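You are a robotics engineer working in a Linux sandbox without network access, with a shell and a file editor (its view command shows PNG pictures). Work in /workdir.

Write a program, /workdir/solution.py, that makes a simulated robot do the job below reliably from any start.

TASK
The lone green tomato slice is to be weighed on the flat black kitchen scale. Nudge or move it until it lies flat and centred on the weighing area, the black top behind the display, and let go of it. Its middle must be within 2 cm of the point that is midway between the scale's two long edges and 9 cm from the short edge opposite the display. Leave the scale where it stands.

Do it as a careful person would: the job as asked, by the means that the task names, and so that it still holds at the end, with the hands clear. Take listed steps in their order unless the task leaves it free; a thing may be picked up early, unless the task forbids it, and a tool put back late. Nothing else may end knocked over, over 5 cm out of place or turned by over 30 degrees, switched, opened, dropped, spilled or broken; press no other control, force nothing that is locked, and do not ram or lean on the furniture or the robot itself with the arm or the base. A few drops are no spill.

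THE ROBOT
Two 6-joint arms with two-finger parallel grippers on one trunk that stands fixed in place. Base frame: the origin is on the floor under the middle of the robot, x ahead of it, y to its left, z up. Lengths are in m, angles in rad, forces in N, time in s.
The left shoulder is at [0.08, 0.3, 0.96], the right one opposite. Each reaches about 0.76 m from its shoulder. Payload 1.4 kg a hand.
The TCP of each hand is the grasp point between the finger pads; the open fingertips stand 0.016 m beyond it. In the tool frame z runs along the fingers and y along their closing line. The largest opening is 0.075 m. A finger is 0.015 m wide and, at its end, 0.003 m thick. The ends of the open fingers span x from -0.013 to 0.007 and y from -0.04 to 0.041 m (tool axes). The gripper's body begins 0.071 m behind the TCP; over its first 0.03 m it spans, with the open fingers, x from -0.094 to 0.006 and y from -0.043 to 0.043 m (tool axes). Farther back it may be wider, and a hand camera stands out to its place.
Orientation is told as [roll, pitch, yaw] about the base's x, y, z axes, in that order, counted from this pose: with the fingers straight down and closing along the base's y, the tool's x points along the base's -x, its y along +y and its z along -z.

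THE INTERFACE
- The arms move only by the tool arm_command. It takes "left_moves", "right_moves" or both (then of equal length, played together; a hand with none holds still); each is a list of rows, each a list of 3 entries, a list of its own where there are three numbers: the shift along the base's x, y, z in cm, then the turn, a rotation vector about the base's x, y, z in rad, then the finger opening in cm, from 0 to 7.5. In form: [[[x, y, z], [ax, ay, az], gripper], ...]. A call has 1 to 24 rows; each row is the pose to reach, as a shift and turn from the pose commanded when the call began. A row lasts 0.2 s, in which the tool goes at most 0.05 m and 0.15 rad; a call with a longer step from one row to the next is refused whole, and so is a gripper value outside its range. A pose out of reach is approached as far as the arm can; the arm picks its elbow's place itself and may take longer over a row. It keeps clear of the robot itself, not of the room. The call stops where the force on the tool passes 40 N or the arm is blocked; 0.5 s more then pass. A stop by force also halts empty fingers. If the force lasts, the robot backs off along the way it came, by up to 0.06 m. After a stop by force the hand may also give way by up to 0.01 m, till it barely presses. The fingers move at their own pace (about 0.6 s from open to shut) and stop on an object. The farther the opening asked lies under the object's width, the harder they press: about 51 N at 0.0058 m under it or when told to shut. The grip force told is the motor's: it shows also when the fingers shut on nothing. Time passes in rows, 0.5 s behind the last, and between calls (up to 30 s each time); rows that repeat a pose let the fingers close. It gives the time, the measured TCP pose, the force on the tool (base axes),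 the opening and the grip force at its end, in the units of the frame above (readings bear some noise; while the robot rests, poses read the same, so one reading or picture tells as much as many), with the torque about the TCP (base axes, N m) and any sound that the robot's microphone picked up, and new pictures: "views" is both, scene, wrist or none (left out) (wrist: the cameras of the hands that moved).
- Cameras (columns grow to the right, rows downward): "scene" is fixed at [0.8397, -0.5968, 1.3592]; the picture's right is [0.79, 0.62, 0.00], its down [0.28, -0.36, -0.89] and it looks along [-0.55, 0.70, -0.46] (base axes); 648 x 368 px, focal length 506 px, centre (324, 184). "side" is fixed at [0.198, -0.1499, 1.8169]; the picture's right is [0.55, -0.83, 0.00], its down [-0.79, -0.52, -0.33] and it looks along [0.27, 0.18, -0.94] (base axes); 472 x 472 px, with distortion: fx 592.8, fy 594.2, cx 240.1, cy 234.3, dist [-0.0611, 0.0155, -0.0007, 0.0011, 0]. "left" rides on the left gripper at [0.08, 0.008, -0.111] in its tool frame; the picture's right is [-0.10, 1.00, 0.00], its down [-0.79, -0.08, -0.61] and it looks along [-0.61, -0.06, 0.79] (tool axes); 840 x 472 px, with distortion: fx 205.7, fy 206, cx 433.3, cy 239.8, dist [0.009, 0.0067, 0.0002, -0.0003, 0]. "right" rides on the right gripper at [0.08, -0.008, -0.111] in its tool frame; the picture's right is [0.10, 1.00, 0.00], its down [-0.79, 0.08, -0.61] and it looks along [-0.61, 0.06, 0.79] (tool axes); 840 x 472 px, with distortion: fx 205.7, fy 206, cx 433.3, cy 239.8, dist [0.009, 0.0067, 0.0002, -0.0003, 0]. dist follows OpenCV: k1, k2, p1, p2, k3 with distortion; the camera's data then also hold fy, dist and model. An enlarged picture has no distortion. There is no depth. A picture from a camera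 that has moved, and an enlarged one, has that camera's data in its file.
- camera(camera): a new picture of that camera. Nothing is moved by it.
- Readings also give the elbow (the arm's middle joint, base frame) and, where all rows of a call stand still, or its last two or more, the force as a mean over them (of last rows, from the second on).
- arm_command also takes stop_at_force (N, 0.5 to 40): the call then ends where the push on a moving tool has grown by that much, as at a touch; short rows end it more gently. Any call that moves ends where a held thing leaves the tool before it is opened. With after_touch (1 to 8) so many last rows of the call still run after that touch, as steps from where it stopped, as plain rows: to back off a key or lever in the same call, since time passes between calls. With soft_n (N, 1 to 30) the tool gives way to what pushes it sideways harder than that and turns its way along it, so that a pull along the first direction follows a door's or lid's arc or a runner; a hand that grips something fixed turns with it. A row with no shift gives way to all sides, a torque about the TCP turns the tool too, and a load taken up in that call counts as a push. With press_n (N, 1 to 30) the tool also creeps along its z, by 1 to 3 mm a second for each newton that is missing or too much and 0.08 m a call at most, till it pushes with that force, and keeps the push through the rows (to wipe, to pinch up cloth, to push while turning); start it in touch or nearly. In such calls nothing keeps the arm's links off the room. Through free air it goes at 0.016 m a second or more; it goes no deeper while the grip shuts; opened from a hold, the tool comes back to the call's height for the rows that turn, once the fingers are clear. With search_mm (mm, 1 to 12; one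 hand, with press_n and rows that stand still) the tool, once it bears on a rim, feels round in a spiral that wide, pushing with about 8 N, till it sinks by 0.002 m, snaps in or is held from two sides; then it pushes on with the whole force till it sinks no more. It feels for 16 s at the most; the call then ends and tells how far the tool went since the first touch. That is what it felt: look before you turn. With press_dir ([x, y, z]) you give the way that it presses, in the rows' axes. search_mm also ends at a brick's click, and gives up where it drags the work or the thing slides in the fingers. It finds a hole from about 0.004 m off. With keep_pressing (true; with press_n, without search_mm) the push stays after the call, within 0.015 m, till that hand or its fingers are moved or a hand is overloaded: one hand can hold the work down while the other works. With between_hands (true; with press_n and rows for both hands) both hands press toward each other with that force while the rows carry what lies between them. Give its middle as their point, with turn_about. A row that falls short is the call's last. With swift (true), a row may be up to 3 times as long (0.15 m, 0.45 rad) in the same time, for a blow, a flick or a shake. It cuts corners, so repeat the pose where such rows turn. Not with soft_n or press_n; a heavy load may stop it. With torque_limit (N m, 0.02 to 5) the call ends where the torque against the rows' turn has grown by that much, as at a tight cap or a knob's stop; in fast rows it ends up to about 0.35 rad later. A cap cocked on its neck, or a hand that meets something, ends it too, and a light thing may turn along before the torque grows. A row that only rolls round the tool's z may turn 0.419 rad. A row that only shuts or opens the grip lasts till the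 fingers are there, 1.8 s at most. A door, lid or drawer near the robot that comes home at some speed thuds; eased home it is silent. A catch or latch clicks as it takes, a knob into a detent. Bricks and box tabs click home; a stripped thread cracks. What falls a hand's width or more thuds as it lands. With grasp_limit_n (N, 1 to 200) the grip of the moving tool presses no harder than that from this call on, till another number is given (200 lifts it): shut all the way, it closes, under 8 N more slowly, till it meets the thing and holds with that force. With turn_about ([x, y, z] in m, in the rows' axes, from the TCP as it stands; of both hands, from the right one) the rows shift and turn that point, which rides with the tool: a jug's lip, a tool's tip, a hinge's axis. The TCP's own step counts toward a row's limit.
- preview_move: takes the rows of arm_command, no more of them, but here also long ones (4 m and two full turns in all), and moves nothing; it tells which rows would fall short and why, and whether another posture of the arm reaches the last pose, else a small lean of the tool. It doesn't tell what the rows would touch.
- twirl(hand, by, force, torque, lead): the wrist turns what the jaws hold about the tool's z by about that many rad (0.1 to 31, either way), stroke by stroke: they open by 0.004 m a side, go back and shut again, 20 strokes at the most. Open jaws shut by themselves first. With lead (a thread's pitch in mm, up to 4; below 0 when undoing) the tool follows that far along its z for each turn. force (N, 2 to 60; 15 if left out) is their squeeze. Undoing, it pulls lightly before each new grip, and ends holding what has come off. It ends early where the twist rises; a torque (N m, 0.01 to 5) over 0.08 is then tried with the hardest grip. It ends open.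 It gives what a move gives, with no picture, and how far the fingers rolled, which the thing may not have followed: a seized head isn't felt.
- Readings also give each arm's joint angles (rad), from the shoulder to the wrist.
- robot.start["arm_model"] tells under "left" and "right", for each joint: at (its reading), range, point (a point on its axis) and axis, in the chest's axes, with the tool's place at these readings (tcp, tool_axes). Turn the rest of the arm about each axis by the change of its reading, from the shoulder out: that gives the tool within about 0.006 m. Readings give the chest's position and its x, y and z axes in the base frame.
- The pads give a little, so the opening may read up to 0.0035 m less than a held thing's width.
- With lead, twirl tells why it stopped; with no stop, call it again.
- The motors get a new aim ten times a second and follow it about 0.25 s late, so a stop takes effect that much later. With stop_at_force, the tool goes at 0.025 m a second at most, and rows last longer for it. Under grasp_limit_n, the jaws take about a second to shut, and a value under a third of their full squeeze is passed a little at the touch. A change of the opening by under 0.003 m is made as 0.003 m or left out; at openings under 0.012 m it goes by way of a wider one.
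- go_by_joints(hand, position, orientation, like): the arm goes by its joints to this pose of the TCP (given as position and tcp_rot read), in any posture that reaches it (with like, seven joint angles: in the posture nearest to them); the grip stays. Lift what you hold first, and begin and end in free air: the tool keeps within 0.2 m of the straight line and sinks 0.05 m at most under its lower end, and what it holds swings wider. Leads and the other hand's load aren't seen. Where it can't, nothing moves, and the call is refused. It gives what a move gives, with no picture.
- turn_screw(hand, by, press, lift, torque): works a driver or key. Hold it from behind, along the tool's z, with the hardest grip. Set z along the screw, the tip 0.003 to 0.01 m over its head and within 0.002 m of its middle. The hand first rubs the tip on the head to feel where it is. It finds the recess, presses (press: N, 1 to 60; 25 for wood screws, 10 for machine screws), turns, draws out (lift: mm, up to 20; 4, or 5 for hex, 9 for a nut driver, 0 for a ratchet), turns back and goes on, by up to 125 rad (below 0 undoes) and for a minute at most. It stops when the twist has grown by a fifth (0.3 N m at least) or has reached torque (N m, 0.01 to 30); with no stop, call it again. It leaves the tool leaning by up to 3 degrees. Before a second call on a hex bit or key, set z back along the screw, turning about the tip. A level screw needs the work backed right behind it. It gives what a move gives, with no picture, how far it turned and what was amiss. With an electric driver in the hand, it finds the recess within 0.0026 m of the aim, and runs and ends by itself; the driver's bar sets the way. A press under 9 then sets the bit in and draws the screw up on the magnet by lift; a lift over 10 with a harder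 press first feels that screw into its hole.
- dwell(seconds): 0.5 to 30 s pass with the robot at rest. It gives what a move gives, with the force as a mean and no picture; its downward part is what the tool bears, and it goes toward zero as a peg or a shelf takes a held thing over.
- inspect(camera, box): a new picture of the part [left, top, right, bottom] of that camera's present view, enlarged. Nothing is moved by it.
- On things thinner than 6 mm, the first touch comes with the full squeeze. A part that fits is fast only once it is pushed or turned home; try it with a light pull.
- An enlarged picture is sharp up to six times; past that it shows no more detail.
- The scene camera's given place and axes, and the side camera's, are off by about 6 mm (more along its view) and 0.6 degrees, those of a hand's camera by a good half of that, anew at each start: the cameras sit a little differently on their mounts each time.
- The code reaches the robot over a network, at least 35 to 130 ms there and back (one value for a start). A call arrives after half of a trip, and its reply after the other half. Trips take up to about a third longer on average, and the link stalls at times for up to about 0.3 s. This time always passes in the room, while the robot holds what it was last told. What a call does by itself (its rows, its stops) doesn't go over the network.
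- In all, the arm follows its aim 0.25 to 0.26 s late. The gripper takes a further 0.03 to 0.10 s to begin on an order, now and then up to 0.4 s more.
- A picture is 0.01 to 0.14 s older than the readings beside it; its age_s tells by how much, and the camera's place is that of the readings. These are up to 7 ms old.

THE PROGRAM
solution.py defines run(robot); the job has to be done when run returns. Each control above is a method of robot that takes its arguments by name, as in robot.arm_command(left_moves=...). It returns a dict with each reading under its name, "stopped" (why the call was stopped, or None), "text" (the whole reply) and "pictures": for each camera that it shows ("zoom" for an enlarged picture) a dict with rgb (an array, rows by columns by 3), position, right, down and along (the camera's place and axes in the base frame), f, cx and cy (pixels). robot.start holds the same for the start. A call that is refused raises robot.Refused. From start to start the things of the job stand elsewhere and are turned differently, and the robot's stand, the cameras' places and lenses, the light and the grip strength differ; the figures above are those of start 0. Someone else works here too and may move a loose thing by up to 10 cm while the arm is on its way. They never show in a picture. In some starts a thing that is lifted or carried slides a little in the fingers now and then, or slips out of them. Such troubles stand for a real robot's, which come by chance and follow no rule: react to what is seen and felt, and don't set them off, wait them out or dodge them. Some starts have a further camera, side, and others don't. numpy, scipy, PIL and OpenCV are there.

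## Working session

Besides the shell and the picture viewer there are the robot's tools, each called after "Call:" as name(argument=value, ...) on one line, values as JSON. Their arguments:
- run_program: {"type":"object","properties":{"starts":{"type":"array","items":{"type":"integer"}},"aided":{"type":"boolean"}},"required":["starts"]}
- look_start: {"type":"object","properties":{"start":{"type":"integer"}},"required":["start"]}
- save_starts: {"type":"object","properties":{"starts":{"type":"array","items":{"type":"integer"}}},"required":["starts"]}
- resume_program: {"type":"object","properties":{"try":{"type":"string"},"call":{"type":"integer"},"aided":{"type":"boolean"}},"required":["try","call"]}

Start 0 reads:
t: 0.0
left_position: [0.3972, 0.302, 0.8858]
left_tcp_rot: [0.0, -0.002, 0.0]
left_wrist_force: [-1.1, 0.9, -0.2]
left_moment: [-0.02, -0.02, 0.0]
left_opening: 0.0749
left_gripper_force: 0.1
left_joint angles: [-0.005, 0.466, 0.0, 1.625, 1.049, 1.571, -0.005]
left_elbow: [0.199, 0.3007, 1.196]
right_position: [0.3976, -0.3035, 0.8847]
right_tcp_rot: [-0.008, -0.003, 0.0]
right_wrist_force: [0.3, 0.7, -0.8]
right_moment: [0.01, -0.01, 0.0]
right_opening: 0.0749
right_gripper_force: 0.1
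right_joint angles: [-0.005, 0.466, 0.0, 1.628, 1.042, 1.58, -0.005]
right_elbow: [0.199, -0.3009, 1.196]
chest position: [0.0002, 0.0, 0.9598]
chest axes: [[1.0, 0.0, 0.0], [0.0, 1.0, 0.0], [0.0, 0.0, 1.0]]
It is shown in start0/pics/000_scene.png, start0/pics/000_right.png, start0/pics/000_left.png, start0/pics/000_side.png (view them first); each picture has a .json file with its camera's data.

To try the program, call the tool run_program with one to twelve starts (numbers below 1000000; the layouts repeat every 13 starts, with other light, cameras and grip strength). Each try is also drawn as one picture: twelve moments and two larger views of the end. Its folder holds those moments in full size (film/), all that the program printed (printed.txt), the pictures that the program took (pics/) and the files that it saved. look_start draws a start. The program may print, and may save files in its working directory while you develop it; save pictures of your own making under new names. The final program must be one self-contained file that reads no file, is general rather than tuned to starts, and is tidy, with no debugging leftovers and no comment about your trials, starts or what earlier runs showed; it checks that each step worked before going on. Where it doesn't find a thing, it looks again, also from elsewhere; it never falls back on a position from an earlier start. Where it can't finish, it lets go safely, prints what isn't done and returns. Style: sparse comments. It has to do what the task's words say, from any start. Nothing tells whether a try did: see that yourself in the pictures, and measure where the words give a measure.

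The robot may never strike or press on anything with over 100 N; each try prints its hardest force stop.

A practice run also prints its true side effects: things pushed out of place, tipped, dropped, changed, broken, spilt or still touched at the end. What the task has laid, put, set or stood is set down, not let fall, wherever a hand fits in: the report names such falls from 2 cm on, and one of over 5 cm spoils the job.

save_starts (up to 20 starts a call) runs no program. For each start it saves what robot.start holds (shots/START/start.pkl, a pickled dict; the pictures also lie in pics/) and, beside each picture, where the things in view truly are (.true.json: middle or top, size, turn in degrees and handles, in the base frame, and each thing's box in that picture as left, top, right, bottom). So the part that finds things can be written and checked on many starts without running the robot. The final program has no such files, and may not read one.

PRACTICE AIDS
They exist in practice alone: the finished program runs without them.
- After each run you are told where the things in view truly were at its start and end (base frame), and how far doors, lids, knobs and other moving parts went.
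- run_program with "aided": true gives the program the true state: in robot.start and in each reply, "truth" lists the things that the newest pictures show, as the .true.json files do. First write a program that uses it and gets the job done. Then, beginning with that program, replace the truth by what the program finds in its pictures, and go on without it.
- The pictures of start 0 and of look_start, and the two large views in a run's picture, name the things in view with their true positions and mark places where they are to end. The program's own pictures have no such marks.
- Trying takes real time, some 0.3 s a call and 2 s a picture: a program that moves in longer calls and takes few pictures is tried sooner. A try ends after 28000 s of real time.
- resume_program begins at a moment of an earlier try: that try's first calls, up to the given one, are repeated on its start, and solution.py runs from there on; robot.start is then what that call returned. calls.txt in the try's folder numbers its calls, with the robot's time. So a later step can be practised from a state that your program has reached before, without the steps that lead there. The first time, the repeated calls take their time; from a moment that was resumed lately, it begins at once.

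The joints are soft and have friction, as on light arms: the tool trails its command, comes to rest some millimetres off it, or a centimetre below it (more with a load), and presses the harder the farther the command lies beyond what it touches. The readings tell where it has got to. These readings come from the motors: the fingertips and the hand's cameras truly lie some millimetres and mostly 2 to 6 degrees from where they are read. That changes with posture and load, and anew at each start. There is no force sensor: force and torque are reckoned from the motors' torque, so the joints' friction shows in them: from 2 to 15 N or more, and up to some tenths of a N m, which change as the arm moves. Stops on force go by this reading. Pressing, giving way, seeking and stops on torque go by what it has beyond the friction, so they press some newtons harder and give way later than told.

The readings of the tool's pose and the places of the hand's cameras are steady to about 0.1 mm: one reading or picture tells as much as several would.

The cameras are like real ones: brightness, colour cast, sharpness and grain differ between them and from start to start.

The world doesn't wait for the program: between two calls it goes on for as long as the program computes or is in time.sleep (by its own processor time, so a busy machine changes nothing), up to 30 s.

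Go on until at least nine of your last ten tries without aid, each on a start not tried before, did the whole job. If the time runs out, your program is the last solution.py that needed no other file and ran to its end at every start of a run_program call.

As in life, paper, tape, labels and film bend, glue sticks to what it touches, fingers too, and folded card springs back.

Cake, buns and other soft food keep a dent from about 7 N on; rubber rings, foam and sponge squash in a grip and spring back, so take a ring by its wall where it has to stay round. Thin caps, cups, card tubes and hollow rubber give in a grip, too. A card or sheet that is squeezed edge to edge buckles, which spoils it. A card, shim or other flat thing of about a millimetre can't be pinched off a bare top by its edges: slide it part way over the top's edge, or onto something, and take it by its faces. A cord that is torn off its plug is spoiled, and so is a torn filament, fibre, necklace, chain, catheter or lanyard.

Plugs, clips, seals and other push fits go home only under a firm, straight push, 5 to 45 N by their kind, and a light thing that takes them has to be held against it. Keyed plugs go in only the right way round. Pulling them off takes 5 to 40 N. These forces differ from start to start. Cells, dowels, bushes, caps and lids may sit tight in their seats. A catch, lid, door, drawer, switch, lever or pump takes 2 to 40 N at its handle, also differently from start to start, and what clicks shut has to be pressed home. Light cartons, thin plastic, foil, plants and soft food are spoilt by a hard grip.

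```bash
cd /workdir; ls -laR . | head -60; cat start0/pics/*.json | head -200; nproc; python3 -V
```

```text
.:
total 16
drwxr-xr-x  4 agent agent 4096 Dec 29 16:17 .
drwxr-xr-x 22 root  root  4096 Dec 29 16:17 ..
drwxr-xr-x  2 agent agent 4096 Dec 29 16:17 pics
drwxr-xr-x  3 agent agent 4096 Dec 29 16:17 start0

./pics:
total 8
drwxr-xr-x 2 agent agent 4096 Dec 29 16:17 .
drwxr-xr-x 4 agent agent 4096 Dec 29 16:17 ..

./start0:
total 12
drwxr-xr-x 3 agent agent 4096 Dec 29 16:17 .
drwxr-xr-x 4 agent agent 4096 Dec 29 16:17 ..
drwxr-xr-x 2 agent agent 4096 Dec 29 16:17 pics

./start0/pics:
total 1588
drwxr-xr-x 2 agent agent   4096 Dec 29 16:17 .
drwxr-xr-x 3 agent agent   4096 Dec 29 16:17 ..
-rw-r--r-- 1 agent agent    275 Jan  1  1970 000_left.json
-rw-r--r-- 1 agent agent 414352 Jan  1  1970 000_left.png
-rw-r--r-- 1 agent agent    277 Jan  1  1970 000_right.json
-rw-r--r-- 1 agent agent 455867 Jan  1  1970 000_right.png
-rw-r--r-- 1 agent agent    197 Jan  1  1970 000_scene.json
-rw-r--r-- 1 agent agent 388575 Jan  1  1970 000_scene.png
-rw-r--r-- 1 agent agent    276 Jan  1  1970 000_side.json
-rw-r--r-- 1 agent agent 334233 Jan  1  1970 000_side.png
{"position": [0.3166, 0.309, 0.9966], "right": [0.0991, 0.9951, 0.0007], "down": [0.7868, -0.0788, 0.6121], "along": [0.6092, -0.0601, -0.7907], "f": 205.7, "cx": 433.3, "cy": 239.8, "fy": 206.0, "dist": [0.009, 0.0067, 0.0002, -0.0003, 0], "model": "radial", "age_s": 0.072}{"position": [0.3168, -0.3112, 0.9956], "right": [-0.0952, 0.9954, -0.0081], "down": [0.7856, 0.0801, 0.6135], "along": [0.6113, 0.0521, -0.7897], "f": 205.7, "cx": 433.3, "cy": 239.8, "fy": 206.0, "dist": [0.009, 0.0067, 0.0002, -0.0003, 0], "model": "radial", "age_s": 0.089}{"position": [0.8397, -0.5968, 1.3592], "right": [0.788, 0.6157, 0.0], "down":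 [0.2833, -0.3626, -0.8878], "along": [-0.5466, 0.6996, -0.4602], "f": 505.5, "cx": 324.0, "cy": 184.0, "age_s": 0.076}{"position": [0.198, -0.1499, 1.8169], "right": [0.5531, -0.8331, 0.0], "down": [-0.7869, -0.5224, -0.3286], "along": [0.2737, 0.1817, -0.9445], "f": 592.8, "cx": 240.1, "cy": 234.3, "fy": 594.2, "dist": [-0.0611, 0.0155, -0.0007, 0.0011, 0], "model": "radial", "age_s": 0.09}2
Python 3.13.15
```

View /workdir/start0/pics/000_scene.png

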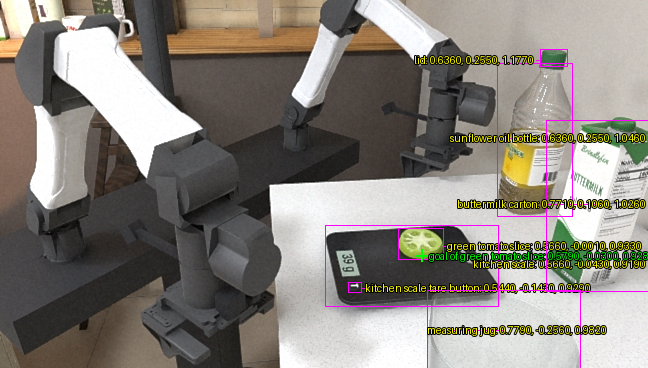

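View /workdir/start0/pics/000_side.png

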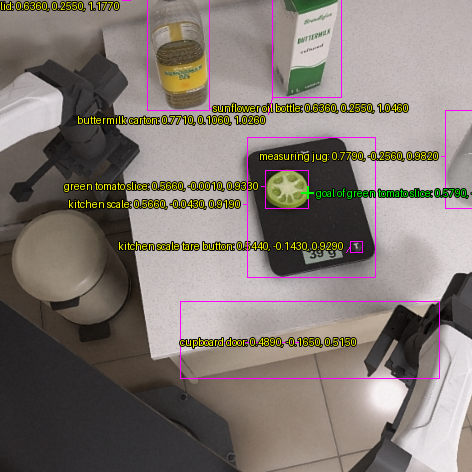

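View /workdir/start0/pics/000_left.png

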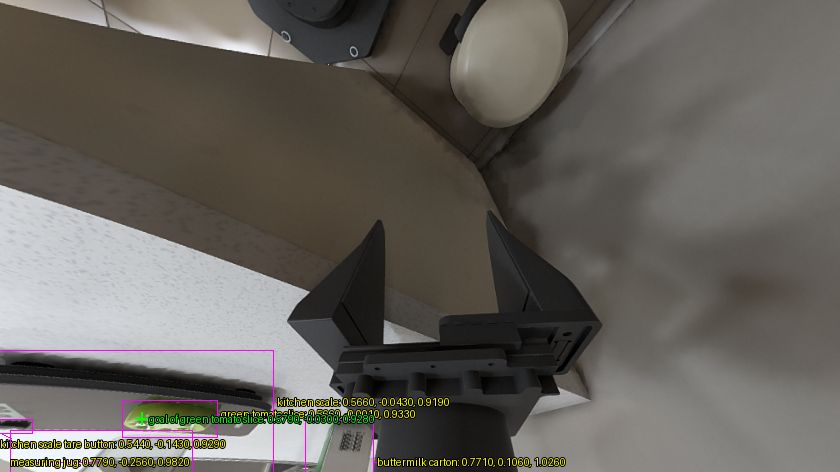

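View /workdir/start0/pics/000_right.png

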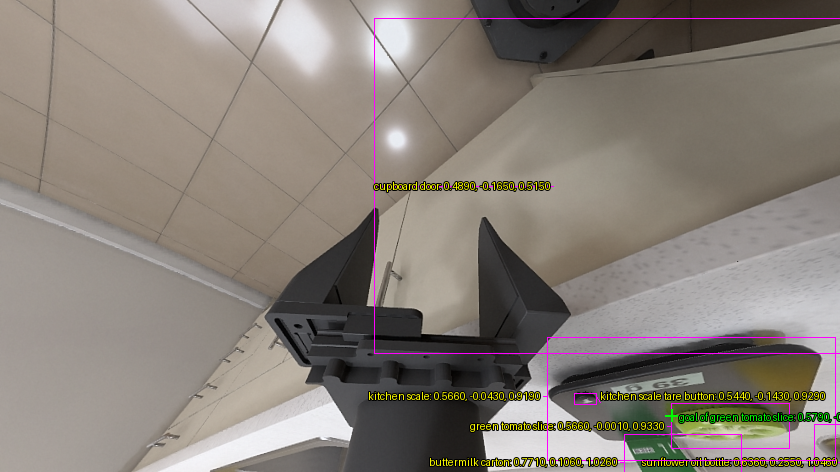

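Call:
save_starts(starts=[0,1,2,3,4,5,6,7,8,9,10,11,12,13,14,15,16,17,18,19])

```text
shots/0: start.pkl, pics/000_scene.true.json, pics/000_right.true.json, pics/000_left.true.json, pics/000_side.true.json
shots/1: start.pkl, pics/000_scene.true.json, pics/000_right.true.json, pics/000_left.true.json, pics/000_side.true.json
shots/2: start.pkl, pics/000_scene.true.json, pics/000_right.true.json, pics/000_left.true.json, pics/000_side.true.json
shots/3: start.pkl, pics/000_scene.true.json, pics/000_right.true.json, pics/000_left.true.json, pics/000_side.true.json
shots/4: start.pkl, pics/000_scene.true.json, pics/000_right.true.json, pics/000_left.true.json, pics/000_side.true.json
shots/5: start.pkl, pics/000_scene.true.json, pics/000_right.true.json, pics/000_left.true.json, pics/000_side.true.json
shots/6: start.pkl, pics/000_scene.true.json, pics/000_right.true.json, pics/000_left.true.json, pics/000_side.true.json
shots/7: start.pkl, pics/000_scene.true.json, pics/000_right.true.json, pics/000_left.true.json, pics/000_side.true.json
shots/8: start.pkl, pics/000_scene.true.json, pics/000_right.true.json, pics/000_left.true.json, pics/000_side.true.json
shots/9: start.pkl, pics/000_scene.true.json, pics/000_right.true.json, pics/000_left.true.json, pics/000_side.true.json
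shots/10: start.pkl, pics/000_scene.true.json, pics/000_right.true.json, pics/000_left.true.json, pics/000_side.true.json
shots/11: start.pkl, pics/000_scene.true.json, pics/000_right.true.json, pics/000_left.true.json, pics/000_side.true.json
shots/12: start.pkl, pics/000_scene.true.json, pics/000_right.true.json, pics/000_left.true.json, pics/000_side.true.json
shots/13: start.pkl, pics/000_scene.true.json, pics/000_right.true.json, pics/000_left.true.json, pics/000_side.true.json
shots/14: start.pkl, pics/000_scene.true.json, pics/000_right.true.json, pics/000_left.true.json, pics/000_side.true.json
shots/15: start.pkl, pics/000_scene.true.json, pics/000_right.true.json, pics/000_left.true.json, pics/000_side.true.json
shots/16: start.pkl, pics/000_scene.true.json, pics/000_right.true.json, pics/000_left.true.json, pics/000_side.true.json
shots/17: start.pkl, pics/000_scene.true.json, pics/000_right.true.json, pics/000_left.true.json, pics/000_side.true.json
shots/18: start.pkl, pics/000_scene.true.json, pics/000_right.true.json, pics/000_left.true.json, pics/000_side.true.json
shots/19: start.pkl, pics/000_scene.true.json, pics/000_right.true.json, pics/000_left.true.json, pics/000_side.true.json
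```

```bash
cd /workdir; ls shots/0 shots/0/pics; cat shots/0/pics/000_scene.true.json; echo; python3 -c "
import pickle
s=pickle.load(open('shots/0/start.pkl','rb'))
for k,v in s.items():
    if k=='pictures':
        for c,p in v.items():
            print(c,{a:(b if a!='rgb' else b.shape) for a,b in p.items()})
    else: print(k,':',v)
"
```

```text
shots/0:
pics
start.pkl

shots/0/pics:
000_left.json
000_left.png
000_left.true.json
000_right.json
000_right.png
000_right.true.json
000_scene.json
000_scene.png
000_scene.true.json
000_side.json
000_side.png
000_side.true.json
{"time_s": 0.0, "things": [{"name": "green tomato slice", "centre": [0.566, -0.001, 0.933], "size": [0.068, 0.068, 0.011], "yaw": 173.0, "tilt": 0, "foot_top_z": [0.928, 0.939], "box": [398, 228, 443, 259]}, {"name": "kitchen scale pan", "top": [0.579, -0.03, 0.928], "size": [0.146, 0.14], "yaw": -45.0}, {"name": "kitchen scale tare button", "centre": [0.544, -0.143, 0.929], "handles": [[0.544, -0.143, 0.931]], "moves": "slides", "axis": [0.0, 0.0, -1.0], "now": -0.0, "shut_open": [0.0, 0.002], "box": [348, 282, 361, 292]}, {"name": "sunflower oil bottle", "centre": [0.636, 0.255, 1.046], "size": [0.08, 0.08, 0.273], "yaw": -45.0, "tilt": 0, "foot_top_z": [0.91, 1.183], "box": [497, 63, 572, 216]}, {"name": "kitchen scale", "centre": [0.566, -0.043, 0.919], "size": [0.17, 0.22, 0.018], "yaw": -45.0, "tilt": 0, "foot_top_z": [0.91, 0.928], "box": [325, 225, 498, 306]}, {"name": "lid", "centre": [0.636, 0.255, 1.177], "size": [0.037, 0.037, 0.018], "yaw": -45.0, "tilt": 0, "foot_top_z": [1.168, 1.186], "box": [540, 49, 567, 66]}, {"name": "measuring jug", "centre": [0.779, -0.256, 0.982], "size": [0.173, 0.12, 0.145], "yaw": -15.0, "tilt": 0, "foot_top_z": [0.91, 1.055], "handles": [[0.857, -0.276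, 0.99]], "box": [427, 290, 580, 368]}, {"name": "cupboard door", "centre": [0.489, -0.165, 0.515], "handles": [[0.635, -0.378, 0.756]], "moves": "turns", "axis": [0.0, 0.0, -1.0], "pivot": [0.27, 0.041, 0.514], "now": 0.0, "shut_open": [0.0, 94.0]}, {"name": "buttermilk carton", "centre": [0.771, 0.106, 1.026], "size": [0.069, 0.069, 0.233], "yaw": -35.0, "tilt": 0, "foot_top_z": [0.91, 1.143], "box": [546, 120, 648, 291]}]}
stopped : None
text : t: 0.0
left_position: [0.3972, 0.302, 0.8858]
left_tcp_rot: [0.0, -0.002, 0.0]
left_wrist_force: [-1.1, 0.9, -0.2]
left_moment: [-0.02, -0.02, 0.0]
left_opening: 0.0749
left_gripper_force: 0.1
left_joint angles: [-0.005, 0.466, 0.0, 1.625, 1.049, 1.571, -0.005]
left_elbow: [0.199, 0.3007, 1.196]
right_position: [0.3976, -0.3035, 0.8847]
right_tcp_rot: [-0.008, -0.003, 0.0]
right_wrist_force: [0.3, 0.7, -0.8]
right_moment: [0.01, -0.01, 0.0]
right_opening: 0.0749
right_gripper_force: 0.1
right_joint angles: [-0.005, 0.466, 0.0, 1.628, 1.042, 1.58, -0.005]
right_elbow: [0.199, -0.3009, 1.196]
chest position: [0.0002, 0.0, 0.9598]
chest axes: [[1.0, 0.0, 0.0], [0.0, 1.0, 0.0], [0.0, 0.0, 1.0]]
t : 0.0
left_position : [0.3972, 0.302, 0.8858]
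left_tcp_rot : [0.0, -0.002, 0.0]
left_wrist_force : [-1.1, 0.9, -0.2]
left_moment : [-0.02, -0.02, 0.0]
left_opening : 0.0749
left_gripper_force : 0.1
left_joint angles : [-0.005, 0.466, 0.0, 1.625, 1.049, 1.571, -0.005]
left_elbow : [0.199, 0.3007, 1.196]
right_position : [0.3976, -0.3035, 0.8847]
right_tcp_rot : [-0.008, -0.003, 0.0]
right_wrist_force : [0.3, 0.7, -0.8]
right_moment : [0.01, -0.01, 0.0]
right_opening : 0.0749
right_gripper_force : 0.1
right_joint angles : [-0.005, 0.466, 0.0, 1.628, 1.042, 1.58, -0.005]
right_elbow : [0.199, -0.3009, 1.196]
chest position : [0.0002, 0.0, 0.9598]
chest axes : [[1.0, 0.0, 0.0], [0.0, 1.0, 0.0], [0.0, 0.0, 1.0]]
scene {'position': array([ 0.8397, -0.5968,  1.3592]), 'right': array([0.788 , 0.6157, 0.    ]), 'down': array([ 0.2833, -0.3626, -0.8878]), 'along': array([-0.5466,  0.6996, -0.4602]), 'f': 505.5, 'cx': 324.0, 'cy': 184.0, 'age_s': 0.076, 'rgb': (368, 648, 3)}
right {'position': array([ 0.3168, -0.3112,  0.9956]), 'right': array([-0.0952,  0.9954, -0.0081]), 'down': array([0.7856, 0.0801, 0.6135]), 'along': array([ 0.6113,  0.0521, -0.7897]), 'f': 205.7, 'cx': 433.3, 'cy': 239.8, 'fy': 206.0, 'dist': array([ 0.009 ,  0.0067,  0.0002, -0.0003,  0.    ]), 'model': 'radial', 'age_s': 0.089, 'rgb': (472, 840, 3)}
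left {'position': array([0.3166, 0.309 , 0.9966]), 'right': array([9.910e-02, 9.951e-01, 7.000e-04]), 'down': array([ 0.7868, -0.0788,  0.6121]), 'along': array([ 0.6092, -0.0601, -0.7907]), 'f': 205.7, 'cx': 433.3, 'cy': 239.8, 'fy': 206.0, 'dist': array([ 0.009 ,  0.0067,  0.0002, -0.0003,  0.    ]), 'model': 'radial', 'age_s': 0.072, 'rgb': (472, 840, 3)}
side {'position': array([ 0.198 , -0.1499,  1.8169]), 'right': array([ 0.5531, -0.8331,  0.    ]), 'down': array([-0.7869, -0.5224, -0.3286]), 'along': array([ 0.2737,  0.1817, -0.9445]), 'f': 592.8, 'cx': 240.1, 'cy': 234.3, 'fy': 594.2, 'dist': array([-0.0611,  0.0155, -0.0007,  0.0011,  0.    ]), 'model': 'radial', 'age_s': 0.09, 'rgb': (472, 472, 3)}
arm_model : {'left': {'at': [-0.00506, 0.466, 0.0, 1.62543, 1.04929, 1.57132, -0.00524], 'range': [[-2.58309, 3.01942], [-1.53589, 2.05949], [0.0, 0.0], [0.03491, 3.05433], [-1.53589, 1.53589], [0.03491, 3.10669], [-2.05949, 2.05949]], 'point': [[0.06, 0.3, -0.0409], [0.08, 0.3001, 0.0], [0.08, 0.3001, 0.0], [0.1986, 0.3007, 0.2359], [0.441, 0.3019, 0.1661], [0.4806, 0.3021, 0.0921], [0.4411, 0.3019, 0.0568]], 'axis': [[0.0, 0.0, -1.0], [-0.005, 1.0, 0.0], [0.0, 0.0, 0.0], [-0.005, 1.0, 0.0], [-0.005, 1.0, 0.0], [1.0, 0.005, 0.0009], [-0.0009, -0.0005, 1.0]], 'slides': [False, False, False, False, False, False, False], 'tcp': [0.3972, 0.302, -0.0743], 'tool_axes': [[-1.0, 0.0002, -0.0009], [0.0002, 1.0, 0.0005], [0.0009, 0.0005, -1.0]]}, 'right': {'at': [-0.00559, 0.46618, 0.0, 1.62874, 1.04266, 1.57865, -0.00524], 'range': [[-2.58309, 3.01942], [-1.53589, 2.05949], [0.0, 0.0], [0.03491, 3.05433], [-1.53589, 1.53589], [0.03491, 3.10669], [-2.05949, 2.05949]], 'point': [[0.06, -0.3, -0.0409], [0.08, -0.3001, 0.0], [0.08, -0.3001, 0.0], [0.1987, -0.3007, 0.2358], [0.4408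, -0.3021, 0.1651], [0.4806, -0.3023, 0.0913], [0.4412, -0.3024, 0.0558]], 'axis': [[0.0, 0.0, 1.0], [0.0055, 1.0, 0.0], [0.0, 0.0, 0.0], [0.0055, 1.0, 0.0], [0.0055, 1.0, 0.0], [-1.0, 0.0055, -0.0038], [0.0038, -0.0079, -1.0]], 'slides': [False, False, False, False, False, False, False], 'tcp': [0.3977, -0.3034, -0.0753], 'tool_axes': [[-1.0, 0.0004, -0.0038], [0.0004, 1.0, -0.0079], [0.0038, -0.0079, -1.0]]}}
```

```bash
cd /workdir; cat > summ.py <<'E'
import pickle,json,glob,sys,os
import numpy as np
for i in map(int,sys.argv[1:]):
    s=pickle.load(open(f'shots/{i}/start.pkl','rb'))
    print('==',i,'L',s['left_position'],'R',s['right_position'],'chest',s['chest position'],[ (c,p['rgb'].shape[:2],np.round(p['position'],2).tolist(),p['f']) for c,p in s['pictures'].items() if c in('scene','side')])
    T={}
    for f in glob.glob(f'shots/{i}/pics/*.true.json'):
        for t in json.load(open(f))['things']:
            T.setdefault(t['name'],[t,[]])[1].append(os.path.basename(f)[4:-10] if 'box' in t else '')
    for n,(t,c) in T.items():
        if 'cupboard' in n or 'drawer' in n or n=='lid':continue
        print('   ',n,t.get('centre',t.get('top')),t.get('size'),t.get('yaw'),t.get('tilt'),t.get('foot_top_z'),[x for x in c if x])
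E
python3 summ.py $(seq 0 19)
```

```text
== 0 L [0.3972, 0.302, 0.8858] R [0.3976, -0.3035, 0.8847] chest [0.0002, 0.0, 0.9598] [('scene', (368, 648), [0.84, -0.6, 1.36], 505.5), ('side', (472, 472), [0.2, -0.15, 1.82], 592.8)]
    green tomato slice [0.566, -0.001, 0.933] [0.068, 0.068, 0.011] 173.0 0 [0.928, 0.939] ['side', 'scene', 'right', 'left']
    kitchen scale pan [0.579, -0.03, 0.928] [0.146, 0.14] -45.0 None None []
    kitchen scale tare button [0.544, -0.143, 0.929] None None None None ['side', 'scene', 'right', 'left']
    sunflower oil bottle [0.636, 0.255, 1.046] [0.08, 0.08, 0.273] -45.0 0 [0.91, 1.183] ['side', 'scene', 'right']
    kitchen scale [0.566, -0.043, 0.919] [0.17, 0.22, 0.018] -45.0 0 [0.91, 0.928] ['side', 'scene', 'right', 'left']
    measuring jug [0.779, -0.256, 0.982] [0.173, 0.12, 0.145] -15.0 0 [0.91, 1.055] ['side', 'scene', 'left']
    buttermilk carton [0.771, 0.106, 1.026] [0.069, 0.069, 0.233] -35.0 0 [0.91, 1.143] ['side', 'scene', 'right', 'left']
== 1 L [0.3983, 0.2999, 0.8852] R [0.3078, -0.2997, 0.8842] chest [-0.0002, 0.0002, 0.96] [('scene', (368, 648), [0.82, -0.69, 1.28], 505.5), ('side', (472, 472), [0.25, 0.02, 1.87], 550.6)]
    green tomato slice [0.552, -0.119, 0.935] [0.068, 0.068, 0.011] 2.0 3 [0.927, 0.943] ['side', 'scene', 'right', 'left']
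    kitchen scale pan [0.573, -0.035, 0.928] [0.146, 0.14] -45.0 None None []
    kitchen scale tare button [0.538, -0.148, 0.929] None None None None ['side', 'scene', 'right']
    sunflower oil bottle [0.672, 0.148, 1.046] [0.08, 0.08, 0.273] -45.0 0 [0.91, 1.183] ['side', 'scene', 'right', 'left']
    kitchen scale [0.56, -0.048, 0.919] [0.17, 0.22, 0.018] -45.0 0 [0.91, 0.928] ['side', 'scene', 'right', 'left']
== 2 L [0.2493, 0.3126, 0.8833] R [0.2239, -0.2944, 0.8863] chest [-0.0003, -0.0001, 0.96] [('scene', (368, 648), [0.66, 0.76, 1.22], 505.5), ('side', (472, 472), [0.45, 0.06, 1.97], 457.9)]
    green tomato slice [0.431, -0.434, 0.933] [0.068, 0.068, 0.011] 38.0 0 [0.928, 0.939] ['side', 'scene', 'right', 'left']
    kitchen scale pan [0.468, -0.481, 0.928] [0.146, 0.14] -90.0 None None []
    kitchen scale tare button [0.364, -0.535, 0.929] None None None None ['side', 'right']
    kitchen scale [0.45, -0.481, 0.919] [0.17, 0.22, 0.018] -90.0 0 [0.91, 0.928] ['side', 'scene', 'right', 'left']
== 3 L [0.3979, 0.2978, 0.8847] R [0.3056, -0.2995, 0.8842] chest [-0.0001, 0.0, 0.9602] [('scene', (368, 648), [0.7, -0.74, 1.32], 505.5), ('side', (472, 472), [0.08, -0.01, 1.82], 557.5)]
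    green tomato slice [0.565, -0.105, 0.933] [0.068, 0.068, 0.011] 87.0 0 [0.928, 0.939] ['side', 'scene', 'right', 'left']
    kitchen scale pan [0.545, -0.067, 0.928] [0.146, 0.14] -45.0 None None []
    kitchen scale tare button [0.511, -0.18, 0.929] None None None None ['side', 'scene', 'right']
    kitchen scale [0.532, -0.08, 0.919] [0.17, 0.22, 0.018] -45.0 0 [0.91, 0.928] ['side', 'scene', 'right', 'left']
    sunflower oil bottle [0.707, 0.113, 1.046] [0.08, 0.08, 0.273] -45.0 0 [0.91, 1.183] ['side', 'scene', 'right', 'left']
    measuring jug [0.745, -0.292, 0.982] [0.173, 0.12, 0.145] -15.0 0 [0.91, 1.055] ['side', 'scene', 'left']
== 4 L [0.3966, 0.2996, 0.8863] R [0.3077, -0.2989, 0.8847] chest [0.0001, -0.0001, 0.9599] [('scene', (368, 648), [1.13, -0.25, 1.33], 505.5), ('side', (472, 472), [0.13, -0.09, 2.2], 592.8)]
    green tomato slice [0.556, -0.116, 0.933] [0.068, 0.068, 0.011] -73.0 0 [0.928, 0.939] ['side', 'scene', 'right', 'left']
    kitchen scale pan [0.5, -0.108, 0.928] [0.146, 0.14] -45.0 None None []
    kitchen scale tare button [0.465, -0.221, 0.929] None None None None ['side', 'scene']
    kitchen scale [0.487, -0.121, 0.919] [0.17, 0.22, 0.018] -45.0 0 [0.91, 0.928] ['side', 'scene', 'right', 'left']
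    sunflower oil bottle [0.672, 0.148, 1.046] [0.08, 0.08, 0.273] -45.0 0 [0.91, 1.183] ['side', 'scene', 'right', 'left']
    measuring jug [0.699, -0.333, 0.982] [0.173, 0.12, 0.145] -15.0 0 [0.91, 1.055] ['side', 'scene', 'left']
== 5 L [0.3965, 0.2998, 0.8854] R [0.3989, -0.2969, 0.8848] chest [-0.0001, 0.0001, 0.96] [('scene', (368, 648), [0.85, -0.57, 1.37], 505.1), ('side', (472, 472), [0.33, -0.09, 1.84], 592.8)]
    green tomato slice [0.58, 0.021, 0.933] [0.068, 0.068, 0.011] 1.0 0 [0.928, 0.939] ['side', 'scene', 'right', 'left']
    kitchen scale pan [0.535, 0.014, 0.928] [0.146, 0.14] -45.0 None None []
    kitchen scale tare button [0.5, -0.098, 0.929] None None None None ['side', 'scene', 'right']
    kitchen scale [0.522, 0.001, 0.919] [0.17, 0.22, 0.018] -45.0 0 [0.91, 0.928] ['side', 'scene', 'right', 'left']
    measuring jug [0.735, -0.211, 0.982] [0.173, 0.12, 0.145] -15.0 0 [0.91, 1.055] ['side', 'scene', 'right', 'left']
    sunflower oil bottle [0.707, 0.184, 1.046] [0.08, 0.08, 0.273] -45.0 0 [0.91, 1.183] ['side', 'scene', 'right', 'left']
== 6 L [0.3969, 0.2974, 0.885] R [0.3968, -0.2996, 0.8841] chest [-0.0, 0.0001, 0.9598] [('scene', (368, 648), [-0.1, -0.96, 1.41], 505.5), ('side', (472, 472), [0.11, 0.12, 1.78], 587.5)]
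    green tomato slice [0.5, 0.035, 0.933] [0.068, 0.068, 0.011] 169.0 0 [0.928, 0.939] ['side', 'scene', 'right', 'left']
    kitchen scale pan [0.51, -0.028, 0.928] [0.146, 0.14] -45.0 None None []
    kitchen scale tare button [0.475, -0.14, 0.929] None None None None ['side', 'scene', 'right']
    kitchen scale [0.497, -0.04, 0.919] [0.17, 0.22, 0.018] -45.0 0 [0.91, 0.928] ['side', 'scene', 'right', 'left']
    measuring jug [0.709, -0.252, 0.982] [0.173, 0.12, 0.145] -15.0 0 [0.91, 1.055] ['side', 'scene', 'left']
    sunflower oil bottle [0.707, 0.255, 1.046] [0.08, 0.08, 0.273] -45.0 0 [0.91, 1.183] ['side', 'scene', 'right']
== 7 L [0.3964, 0.3031, 0.8855] R [0.3941, -0.2995, 0.8842] chest [-0.0001, 0.0002, 0.96] [('scene', (368, 648), [1.17, -0.29, 1.33], 505.5), ('side', (472, 472), [0.26, 0.17, 1.84], 519.3)]
    green tomato slice [0.609, -0.073, 0.933] [0.068, 0.068, 0.011] -65.0 0 [0.928, 0.939] ['side', 'scene', 'right', 'left']
    kitchen scale pan [0.643, -0.095, 0.928] [0.146, 0.14] -45.0 None None []
    kitchen scale tare button [0.609, -0.207, 0.929] None None None None ['side', 'scene', 'left']
    sunflower oil bottle [0.636, 0.255, 1.046] [0.08, 0.08, 0.273] -45.0 0 [0.91, 1.183] ['side', 'scene', 'right', 'left']
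    kitchen scale [0.631, -0.107, 0.919] [0.17, 0.22, 0.018] -45.0 0 [0.91, 0.928] ['side', 'scene', 'right', 'left']
    buttermilk carton [0.771, 0.106, 1.026] [0.069, 0.069, 0.233] -35.0 0 [0.91, 1.143] ['side', 'scene', 'right', 'left']
== 8 L [0.3992, 0.2968, 0.8885] R [0.3972, -0.2998, 0.8843] chest [0.0001, -0.0001, 0.96] [('scene', (368, 648), [1.02, -0.98, 1.3], 505.5), ('side', (472, 472), [0.3, -0.09, 1.85], 592.8)]
    green tomato slice [0.626, -0.104, 0.933] [0.068, 0.068, 0.011] 133.0 0 [0.928, 0.939] ['side', 'scene', 'right', 'left']
    kitchen scale pan [0.607, -0.058, 0.928] [0.146, 0.14] -45.0 None None []
    kitchen scale tare button [0.572, -0.17, 0.929] None None None None ['side', 'scene', 'right', 'left']
    sunflower oil bottle [0.636, 0.255, 1.046] [0.08, 0.08, 0.273] -45.0 0 [0.91, 1.183] ['side', 'scene', 'right', 'left']
    kitchen scale [0.594, -0.071, 0.919] [0.17, 0.22, 0.018] -45.0 0 [0.91, 0.928] ['side', 'scene', 'right', 'left']
    measuring jug [0.806, -0.282, 0.982] [0.173, 0.12, 0.145] -15.0 0 [0.91, 1.055] ['scene', 'left']
    buttermilk carton [0.771, 0.106, 1.026] [0.069, 0.069, 0.233] -35.0 0 [0.91, 1.143] ['side', 'scene', 'right', 'left']
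== 9 L [0.3972, 0.3009, 0.8856] R [0.3981, -0.3, 0.8845] chest [0.0002, -0.0, 0.96] [('scene', (368, 648), [1.15, -0.28, 1.31], 505.5), ('side', (472, 472), [0.21, -0.03, 1.85], 559.4)]
    green tomato slice [0.646, -0.061, 0.933] [0.068, 0.068, 0.011] -159.0 0 [0.928, 0.939] ['side', 'scene', 'right', 'left']
    kitchen scale pan [0.623, -0.074, 0.928] [0.146, 0.14] -45.0 None None []
    kitchen scale tare button [0.588, -0.187, 0.929] None None None None ['side', 'scene', 'right', 'left']
    sunflower oil bottle [0.636, 0.255, 1.046] [0.08, 0.08, 0.273] -45.0 0 [0.91, 1.183] ['side', 'scene', 'right', 'left']
    kitchen scale [0.61, -0.087, 0.919] [0.17, 0.22, 0.018] -45.0 0 [0.91, 0.928] ['side', 'scene', 'right', 'left']
    measuring jug [0.822, -0.299, 0.982] [0.173, 0.12, 0.145] -15.0 0 [0.91, 1.055] ['side', 'scene', 'left']
    buttermilk carton [0.771, 0.106, 1.026] [0.069, 0.069, 0.233] -35.0 0 [0.91, 1.143] ['side', 'scene', 'right', 'left']
== 10 L [0.3969, 0.2996, 0.8845] R [0.3989, -0.2977, 0.8843] chest [-0.0, 0.0003, 0.96] [('scene', (368, 648), [1.14, -0.19, 1.26], 505.5), ('side', (472, 472), [0.23, 0.04, 1.83], 570.9)]
    green tomato slice [0.531, 0.069, 0.933] [0.068, 0.068, 0.011] -146.0 0 [0.928, 0.939] ['side', 'scene', 'right', 'left']
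    kitchen scale pan [0.52, 0.029, 0.928] [0.146, 0.14] -45.0 None None []
    kitchen scale tare button [0.485, -0.083, 0.929] None None None None ['side', 'scene', 'right', 'left']
    kitchen scale [0.507, 0.016, 0.919] [0.17, 0.22, 0.018] -45.0 0 [0.91, 0.928] ['side', 'scene', 'right', 'left']
    sunflower oil bottle [0.672, 0.219, 1.046] [0.08, 0.08, 0.273] -45.0 0 [0.91, 1.183] ['side', 'scene', 'right', 'left']
    measuring jug [0.719, -0.195, 0.982] [0.173, 0.12, 0.145] -15.0 0 [0.91, 1.055] ['side', 'scene', 'right', 'left']
== 11 L [0.3982, 0.3014, 0.887] R [0.3977, -0.3, 0.886] chest [-0.0, 0.0, 0.9601] [('scene', (368, 648), [0.9, -0.54, 1.35], 505.5), ('side', (472, 472), [0.17, 0.02, 1.81], 548.8)]
    green tomato slice [0.472, -0.129, 0.933] [0.068, 0.068, 0.011] -97.0 0 [0.928, 0.939] ['side', 'scene', 'right']
    kitchen scale pan [0.511, -0.097, 0.928] [0.146, 0.14] -45.0 None None []
    kitchen scale tare button [0.477, -0.209, 0.929] None None None None ['side', 'scene', 'right']
    kitchen scale [0.499, -0.11, 0.919] [0.17, 0.22, 0.018] -45.0 0 [0.91, 0.928] ['side', 'scene', 'right', 'left']
    measuring jug [0.71, -0.322, 0.982] [0.173, 0.12, 0.145] -15.0 0 [0.91, 1.055] ['side', 'scene', 'right', 'left']
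    sunflower oil bottle [0.707, 0.184, 1.046] [0.08, 0.08, 0.273] -45.0 0 [0.91, 1.183] ['side', 'scene', 'right', 'left']
== 12 L [0.3942, 0.3013, 0.8883] R [0.3979, -0.3033, 0.8846] chest [0.0, -0.0001, 0.9599] [('scene', (368, 648), [1.07, -0.29, 1.34], 505.5), ('side', (472, 472), [0.25, 0.01, 1.83], 546.1)]
    green tomato slice [0.492, 0.005, 0.933] [0.068, 0.068, 0.011] 156.0 0 [0.928, 0.939] ['side', 'scene', 'right', 'left']
    kitchen scale pan [0.554, -0.005, 0.928] [0.146, 0.14] -45.0 None None []
    kitchen scale tare button [0.519, -0.117, 0.929] None None None None ['side', 'scene', 'right', 'left']
    sunflower oil bottle [0.636, 0.255, 1.046] [0.08, 0.08, 0.273] -45.0 0 [0.91, 1.183] ['side', 'scene', 'right', 'left']
    kitchen scale [0.541, -0.018, 0.919] [0.17, 0.22, 0.018] -45.0 0 [0.91, 0.928] ['side', 'scene', 'right', 'left']
    measuring jug [0.753, -0.229, 0.982] [0.173, 0.12, 0.145] -15.0 0 [0.91, 1.055] ['side', 'scene', 'right', 'left']
    buttermilk carton [0.771, 0.106, 1.026] [0.069, 0.069, 0.233] -35.0 0 [0.91, 1.143] ['side', 'scene', 'right', 'left']
== 13 L [0.3974, 0.3007, 0.8859] R [0.398, -0.2995, 0.8845] chest [0.0001, -0.0, 0.9599] [('scene', (368, 648), [0.83, -0.61, 1.35], 505.5), ('side', (472, 472), [0.24, -0.11, 1.83], 592.8)]
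    green tomato slice [0.566, -0.001, 0.933] [0.068, 0.068, 0.011] 173.0 0 [0.928, 0.939] ['side', 'scene', 'right', 'left']
    kitchen scale pan [0.579, -0.03, 0.928] [0.146, 0.14] -45.0 None None []
    kitchen scale tare button [0.544, -0.143, 0.929] None None None None ['side', 'scene', 'right', 'left']
    sunflower oil bottle [0.636, 0.255, 1.046] [0.08, 0.08, 0.273] -45.0 0 [0.91, 1.183] ['side', 'scene', 'right']
    kitchen scale [0.566, -0.043, 0.919] [0.17, 0.22, 0.018] -45.0 0 [0.91, 0.928] ['side', 'scene', 'right', 'left']
    measuring jug [0.779, -0.256, 0.982] [0.173, 0.12, 0.145] -15.0 0 [0.91, 1.055] ['side', 'scene', 'left']
    buttermilk carton [0.771, 0.106, 1.026] [0.069, 0.069, 0.233] -35.0 0 [0.91, 1.143] ['side', 'scene', 'right', 'left']
== 14 L [0.3984, 0.3013, 0.8862] R [0.3074, -0.3026, 0.8848] chest [-0.0001, -0.0001, 0.96] [('scene', (368, 648), [0.85, -0.66, 1.32], 505.5), ('side', (472, 472), [0.12, -0.04, 1.84], 568.5)]
    green tomato slice [0.552, -0.119, 0.935] [0.068, 0.068, 0.011] 2.0 3 [0.927, 0.943] ['side', 'scene', 'right', 'left']
    kitchen scale pan [0.573, -0.035, 0.928] [0.146, 0.14] -45.0 None None []
    kitchen scale tare button [0.538, -0.148, 0.929] None None None None ['side', 'scene', 'right']
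    sunflower oil bottle [0.672, 0.148, 1.046] [0.08, 0.08, 0.273] -45.0 0 [0.91, 1.183] ['side', 'scene', 'right', 'left']
    kitchen scale [0.56, -0.048, 0.919] [0.17, 0.22, 0.018] -45.0 0 [0.91, 0.928] ['side', 'scene', 'right', 'left']
== 15 L [0.2492, 0.3127, 0.8837] R [0.2235, -0.294, 0.8862] chest [-0.0002, -0.0004, 0.9599] [('scene', (368, 648), [0.65, 0.72, 1.35], 459.8), ('side', (472, 472), [0.58, -0.08, 1.97], 401.5)]
    green tomato slice [0.431, -0.434, 0.933] [0.068, 0.068, 0.011] 38.0 0 [0.928, 0.939] ['side', 'scene', 'right', 'left']
    kitchen scale pan [0.468, -0.481, 0.928] [0.146, 0.14] -90.0 None None []
    kitchen scale tare button [0.364, -0.535, 0.929] None None None None ['side', 'right']
    kitchen scale [0.45, -0.481, 0.919] [0.17, 0.22, 0.018] -90.0 0 [0.91, 0.928] ['side', 'scene', 'right', 'left']
== 16 L [0.3978, 0.3014, 0.8852] R [0.3058, -0.3002, 0.8842] chest [0.0001, -0.0002, 0.96] [('scene', (368, 648), [-0.22, 0.93, 1.34], 505.5), ('side', (472, 472), [0.12, 0.09, 1.83], 556.8)]
    green tomato slice [0.565, -0.105, 0.933] [0.068, 0.068, 0.011] 87.0 0 [0.928, 0.939] ['side', 'scene', 'right', 'left']
    kitchen scale pan [0.545, -0.067, 0.928] [0.146, 0.14] -45.0 None None []
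    kitchen scale tare button [0.511, -0.18, 0.929] None None None None ['side', 'right']
    kitchen scale [0.532, -0.08, 0.919] [0.17, 0.22, 0.018] -45.0 0 [0.91, 0.928] ['side', 'scene', 'right', 'left']
    sunflower oil bottle [0.707, 0.113, 1.046] [0.08, 0.08, 0.273] -45.0 0 [0.91, 1.183] ['side', 'scene', 'right', 'left']
    measuring jug [0.745, -0.292, 0.982] [0.173, 0.12, 0.145] -15.0 0 [0.91, 1.055] ['side', 'scene', 'left']
== 17 L [0.3966, 0.2994, 0.8855] R [0.3081, -0.3001, 0.8846] chest [-0.0, -0.0001, 0.96] [('scene', (368, 648), [0.6, -0.78, 1.31], 505.5), ('side', (472, 472), [0.21, -0.11, 1.86], 592.8)]
    green tomato slice [0.556, -0.116, 0.933] [0.068, 0.068, 0.011] -73.0 0 [0.928, 0.939] ['side', 'scene', 'right', 'left']
    kitchen scale pan [0.5, -0.108, 0.928] [0.146, 0.14] -45.0 None None []
    kitchen scale tare button [0.465, -0.221, 0.929] None None None None ['side', 'scene']
    kitchen scale [0.487, -0.121, 0.919] [0.17, 0.22, 0.018] -45.0 0 [0.91, 0.928] ['side', 'scene', 'right', 'left']
    sunflower oil bottle [0.672, 0.148, 1.046] [0.08, 0.08, 0.273] -45.0 0 [0.91, 1.183] ['side', 'scene', 'right', 'left']
    measuring jug [0.699, -0.333, 0.982] [0.173, 0.12, 0.145] -15.0 0 [0.91, 1.055] ['side', 'scene', 'left']
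== 18 L [0.3969, 0.3033, 0.885] R [0.3992, -0.3007, 0.8848] chest [-0.0002, -0.0001, 0.96] [('scene', (368, 648), [1.05, -0.32, 1.37], 505.5), ('side', (472, 472), [0.25, 0.11, 1.83], 592.8)]
    green tomato slice [0.58, 0.021, 0.933] [0.068, 0.068, 0.011] 1.0 0 [0.928, 0.939] ['side', 'scene', 'right', 'left']
    kitchen scale pan [0.535, 0.014, 0.928] [0.146, 0.14] -45.0 None None []
    kitchen scale tare button [0.5, -0.098, 0.929] None None None None ['side', 'scene', 'right']
    kitchen scale [0.522, 0.001, 0.919] [0.17, 0.22, 0.018] -45.0 0 [0.91, 0.928] ['side', 'scene', 'right', 'left']
    measuring jug [0.735, -0.211, 0.982] [0.173, 0.12, 0.145] -15.0 0 [0.91, 1.055] ['side', 'scene', 'right', 'left']
    sunflower oil bottle [0.707, 0.184, 1.046] [0.08, 0.08, 0.273] -45.0 0 [0.91, 1.183] ['side', 'scene', 'right', 'left']
== 19 L [0.397, 0.2981, 0.8847] R [0.3968, -0.3031, 0.8842] chest [-0.0001, 0.0001, 0.9599] [('scene', (368, 648), [1.0, -0.42, 1.35], 505.5), ('side', (472, 472), [0.26, 0.01, 1.83], 552.8)]
    green tomato slice [0.5, 0.035, 0.933] [0.068, 0.068, 0.011] 169.0 0 [0.928, 0.939] ['side', 'scene', 'right', 'left']
    kitchen scale pan [0.51, -0.028, 0.928] [0.146, 0.14] -45.0 None None []
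    kitchen scale tare button [0.475, -0.14, 0.929] None None None None ['side', 'scene', 'right']
    kitchen scale [0.497, -0.04, 0.919] [0.17, 0.22, 0.018] -45.0 0 [0.91, 0.928] ['side', 'scene', 'right', 'left']
    measuring jug [0.709, -0.252, 0.982] [0.173, 0.12, 0.145] -15.0 0 [0.91, 1.055] ['side', 'scene', 'left']
    sunflower oil bottle [0.707, 0.255, 1.046] [0.08, 0.08, 0.273] -45.0 0 [0.91, 1.183] ['side', 'scene', 'right']
```

```bash
cd /workdir; mkdir -p tmp; cat > mont.py <<'E'
import pickle,sys,cv2,numpy as np
cam=sys.argv[1]; out=sys.argv[2]; ims=[]
for i in map(int,sys.argv[3:]):
    s=pickle.load(open(f'shots/{i}/start.pkl','rb'))
    if cam not in s['pictures']: continue
    im=s['pictures'][cam]['rgb'][:,:,::-1].copy()
    cv2.putText(im,str(i),(5,25),0,0.9,(0,0,255),2)
    ims.append(im)
H=max(i.shape[0] for i in ims);W=max(i.shape[1] for i in ims)
n=3
M=np.zeros((H*((len(ims)+n-1)//n),W*n,3),np.uint8)
for k,im in enumerate(ims): M[k//n*H:k//n*H+im.shape[0],k%n*W:k%n*W+im.shape[1]]=im
cv2.imwrite(out,M)
E
python3 mont.py scene tmp/m1.png 0 1 2 3 4 5 6 7 8; python3 mont.py scene tmp/m2.png 9 10 11 12 13 14 15 16 17; python3 mont.py side tmp/m3.png $(seq 0 11)
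```

```text
(no output)
```

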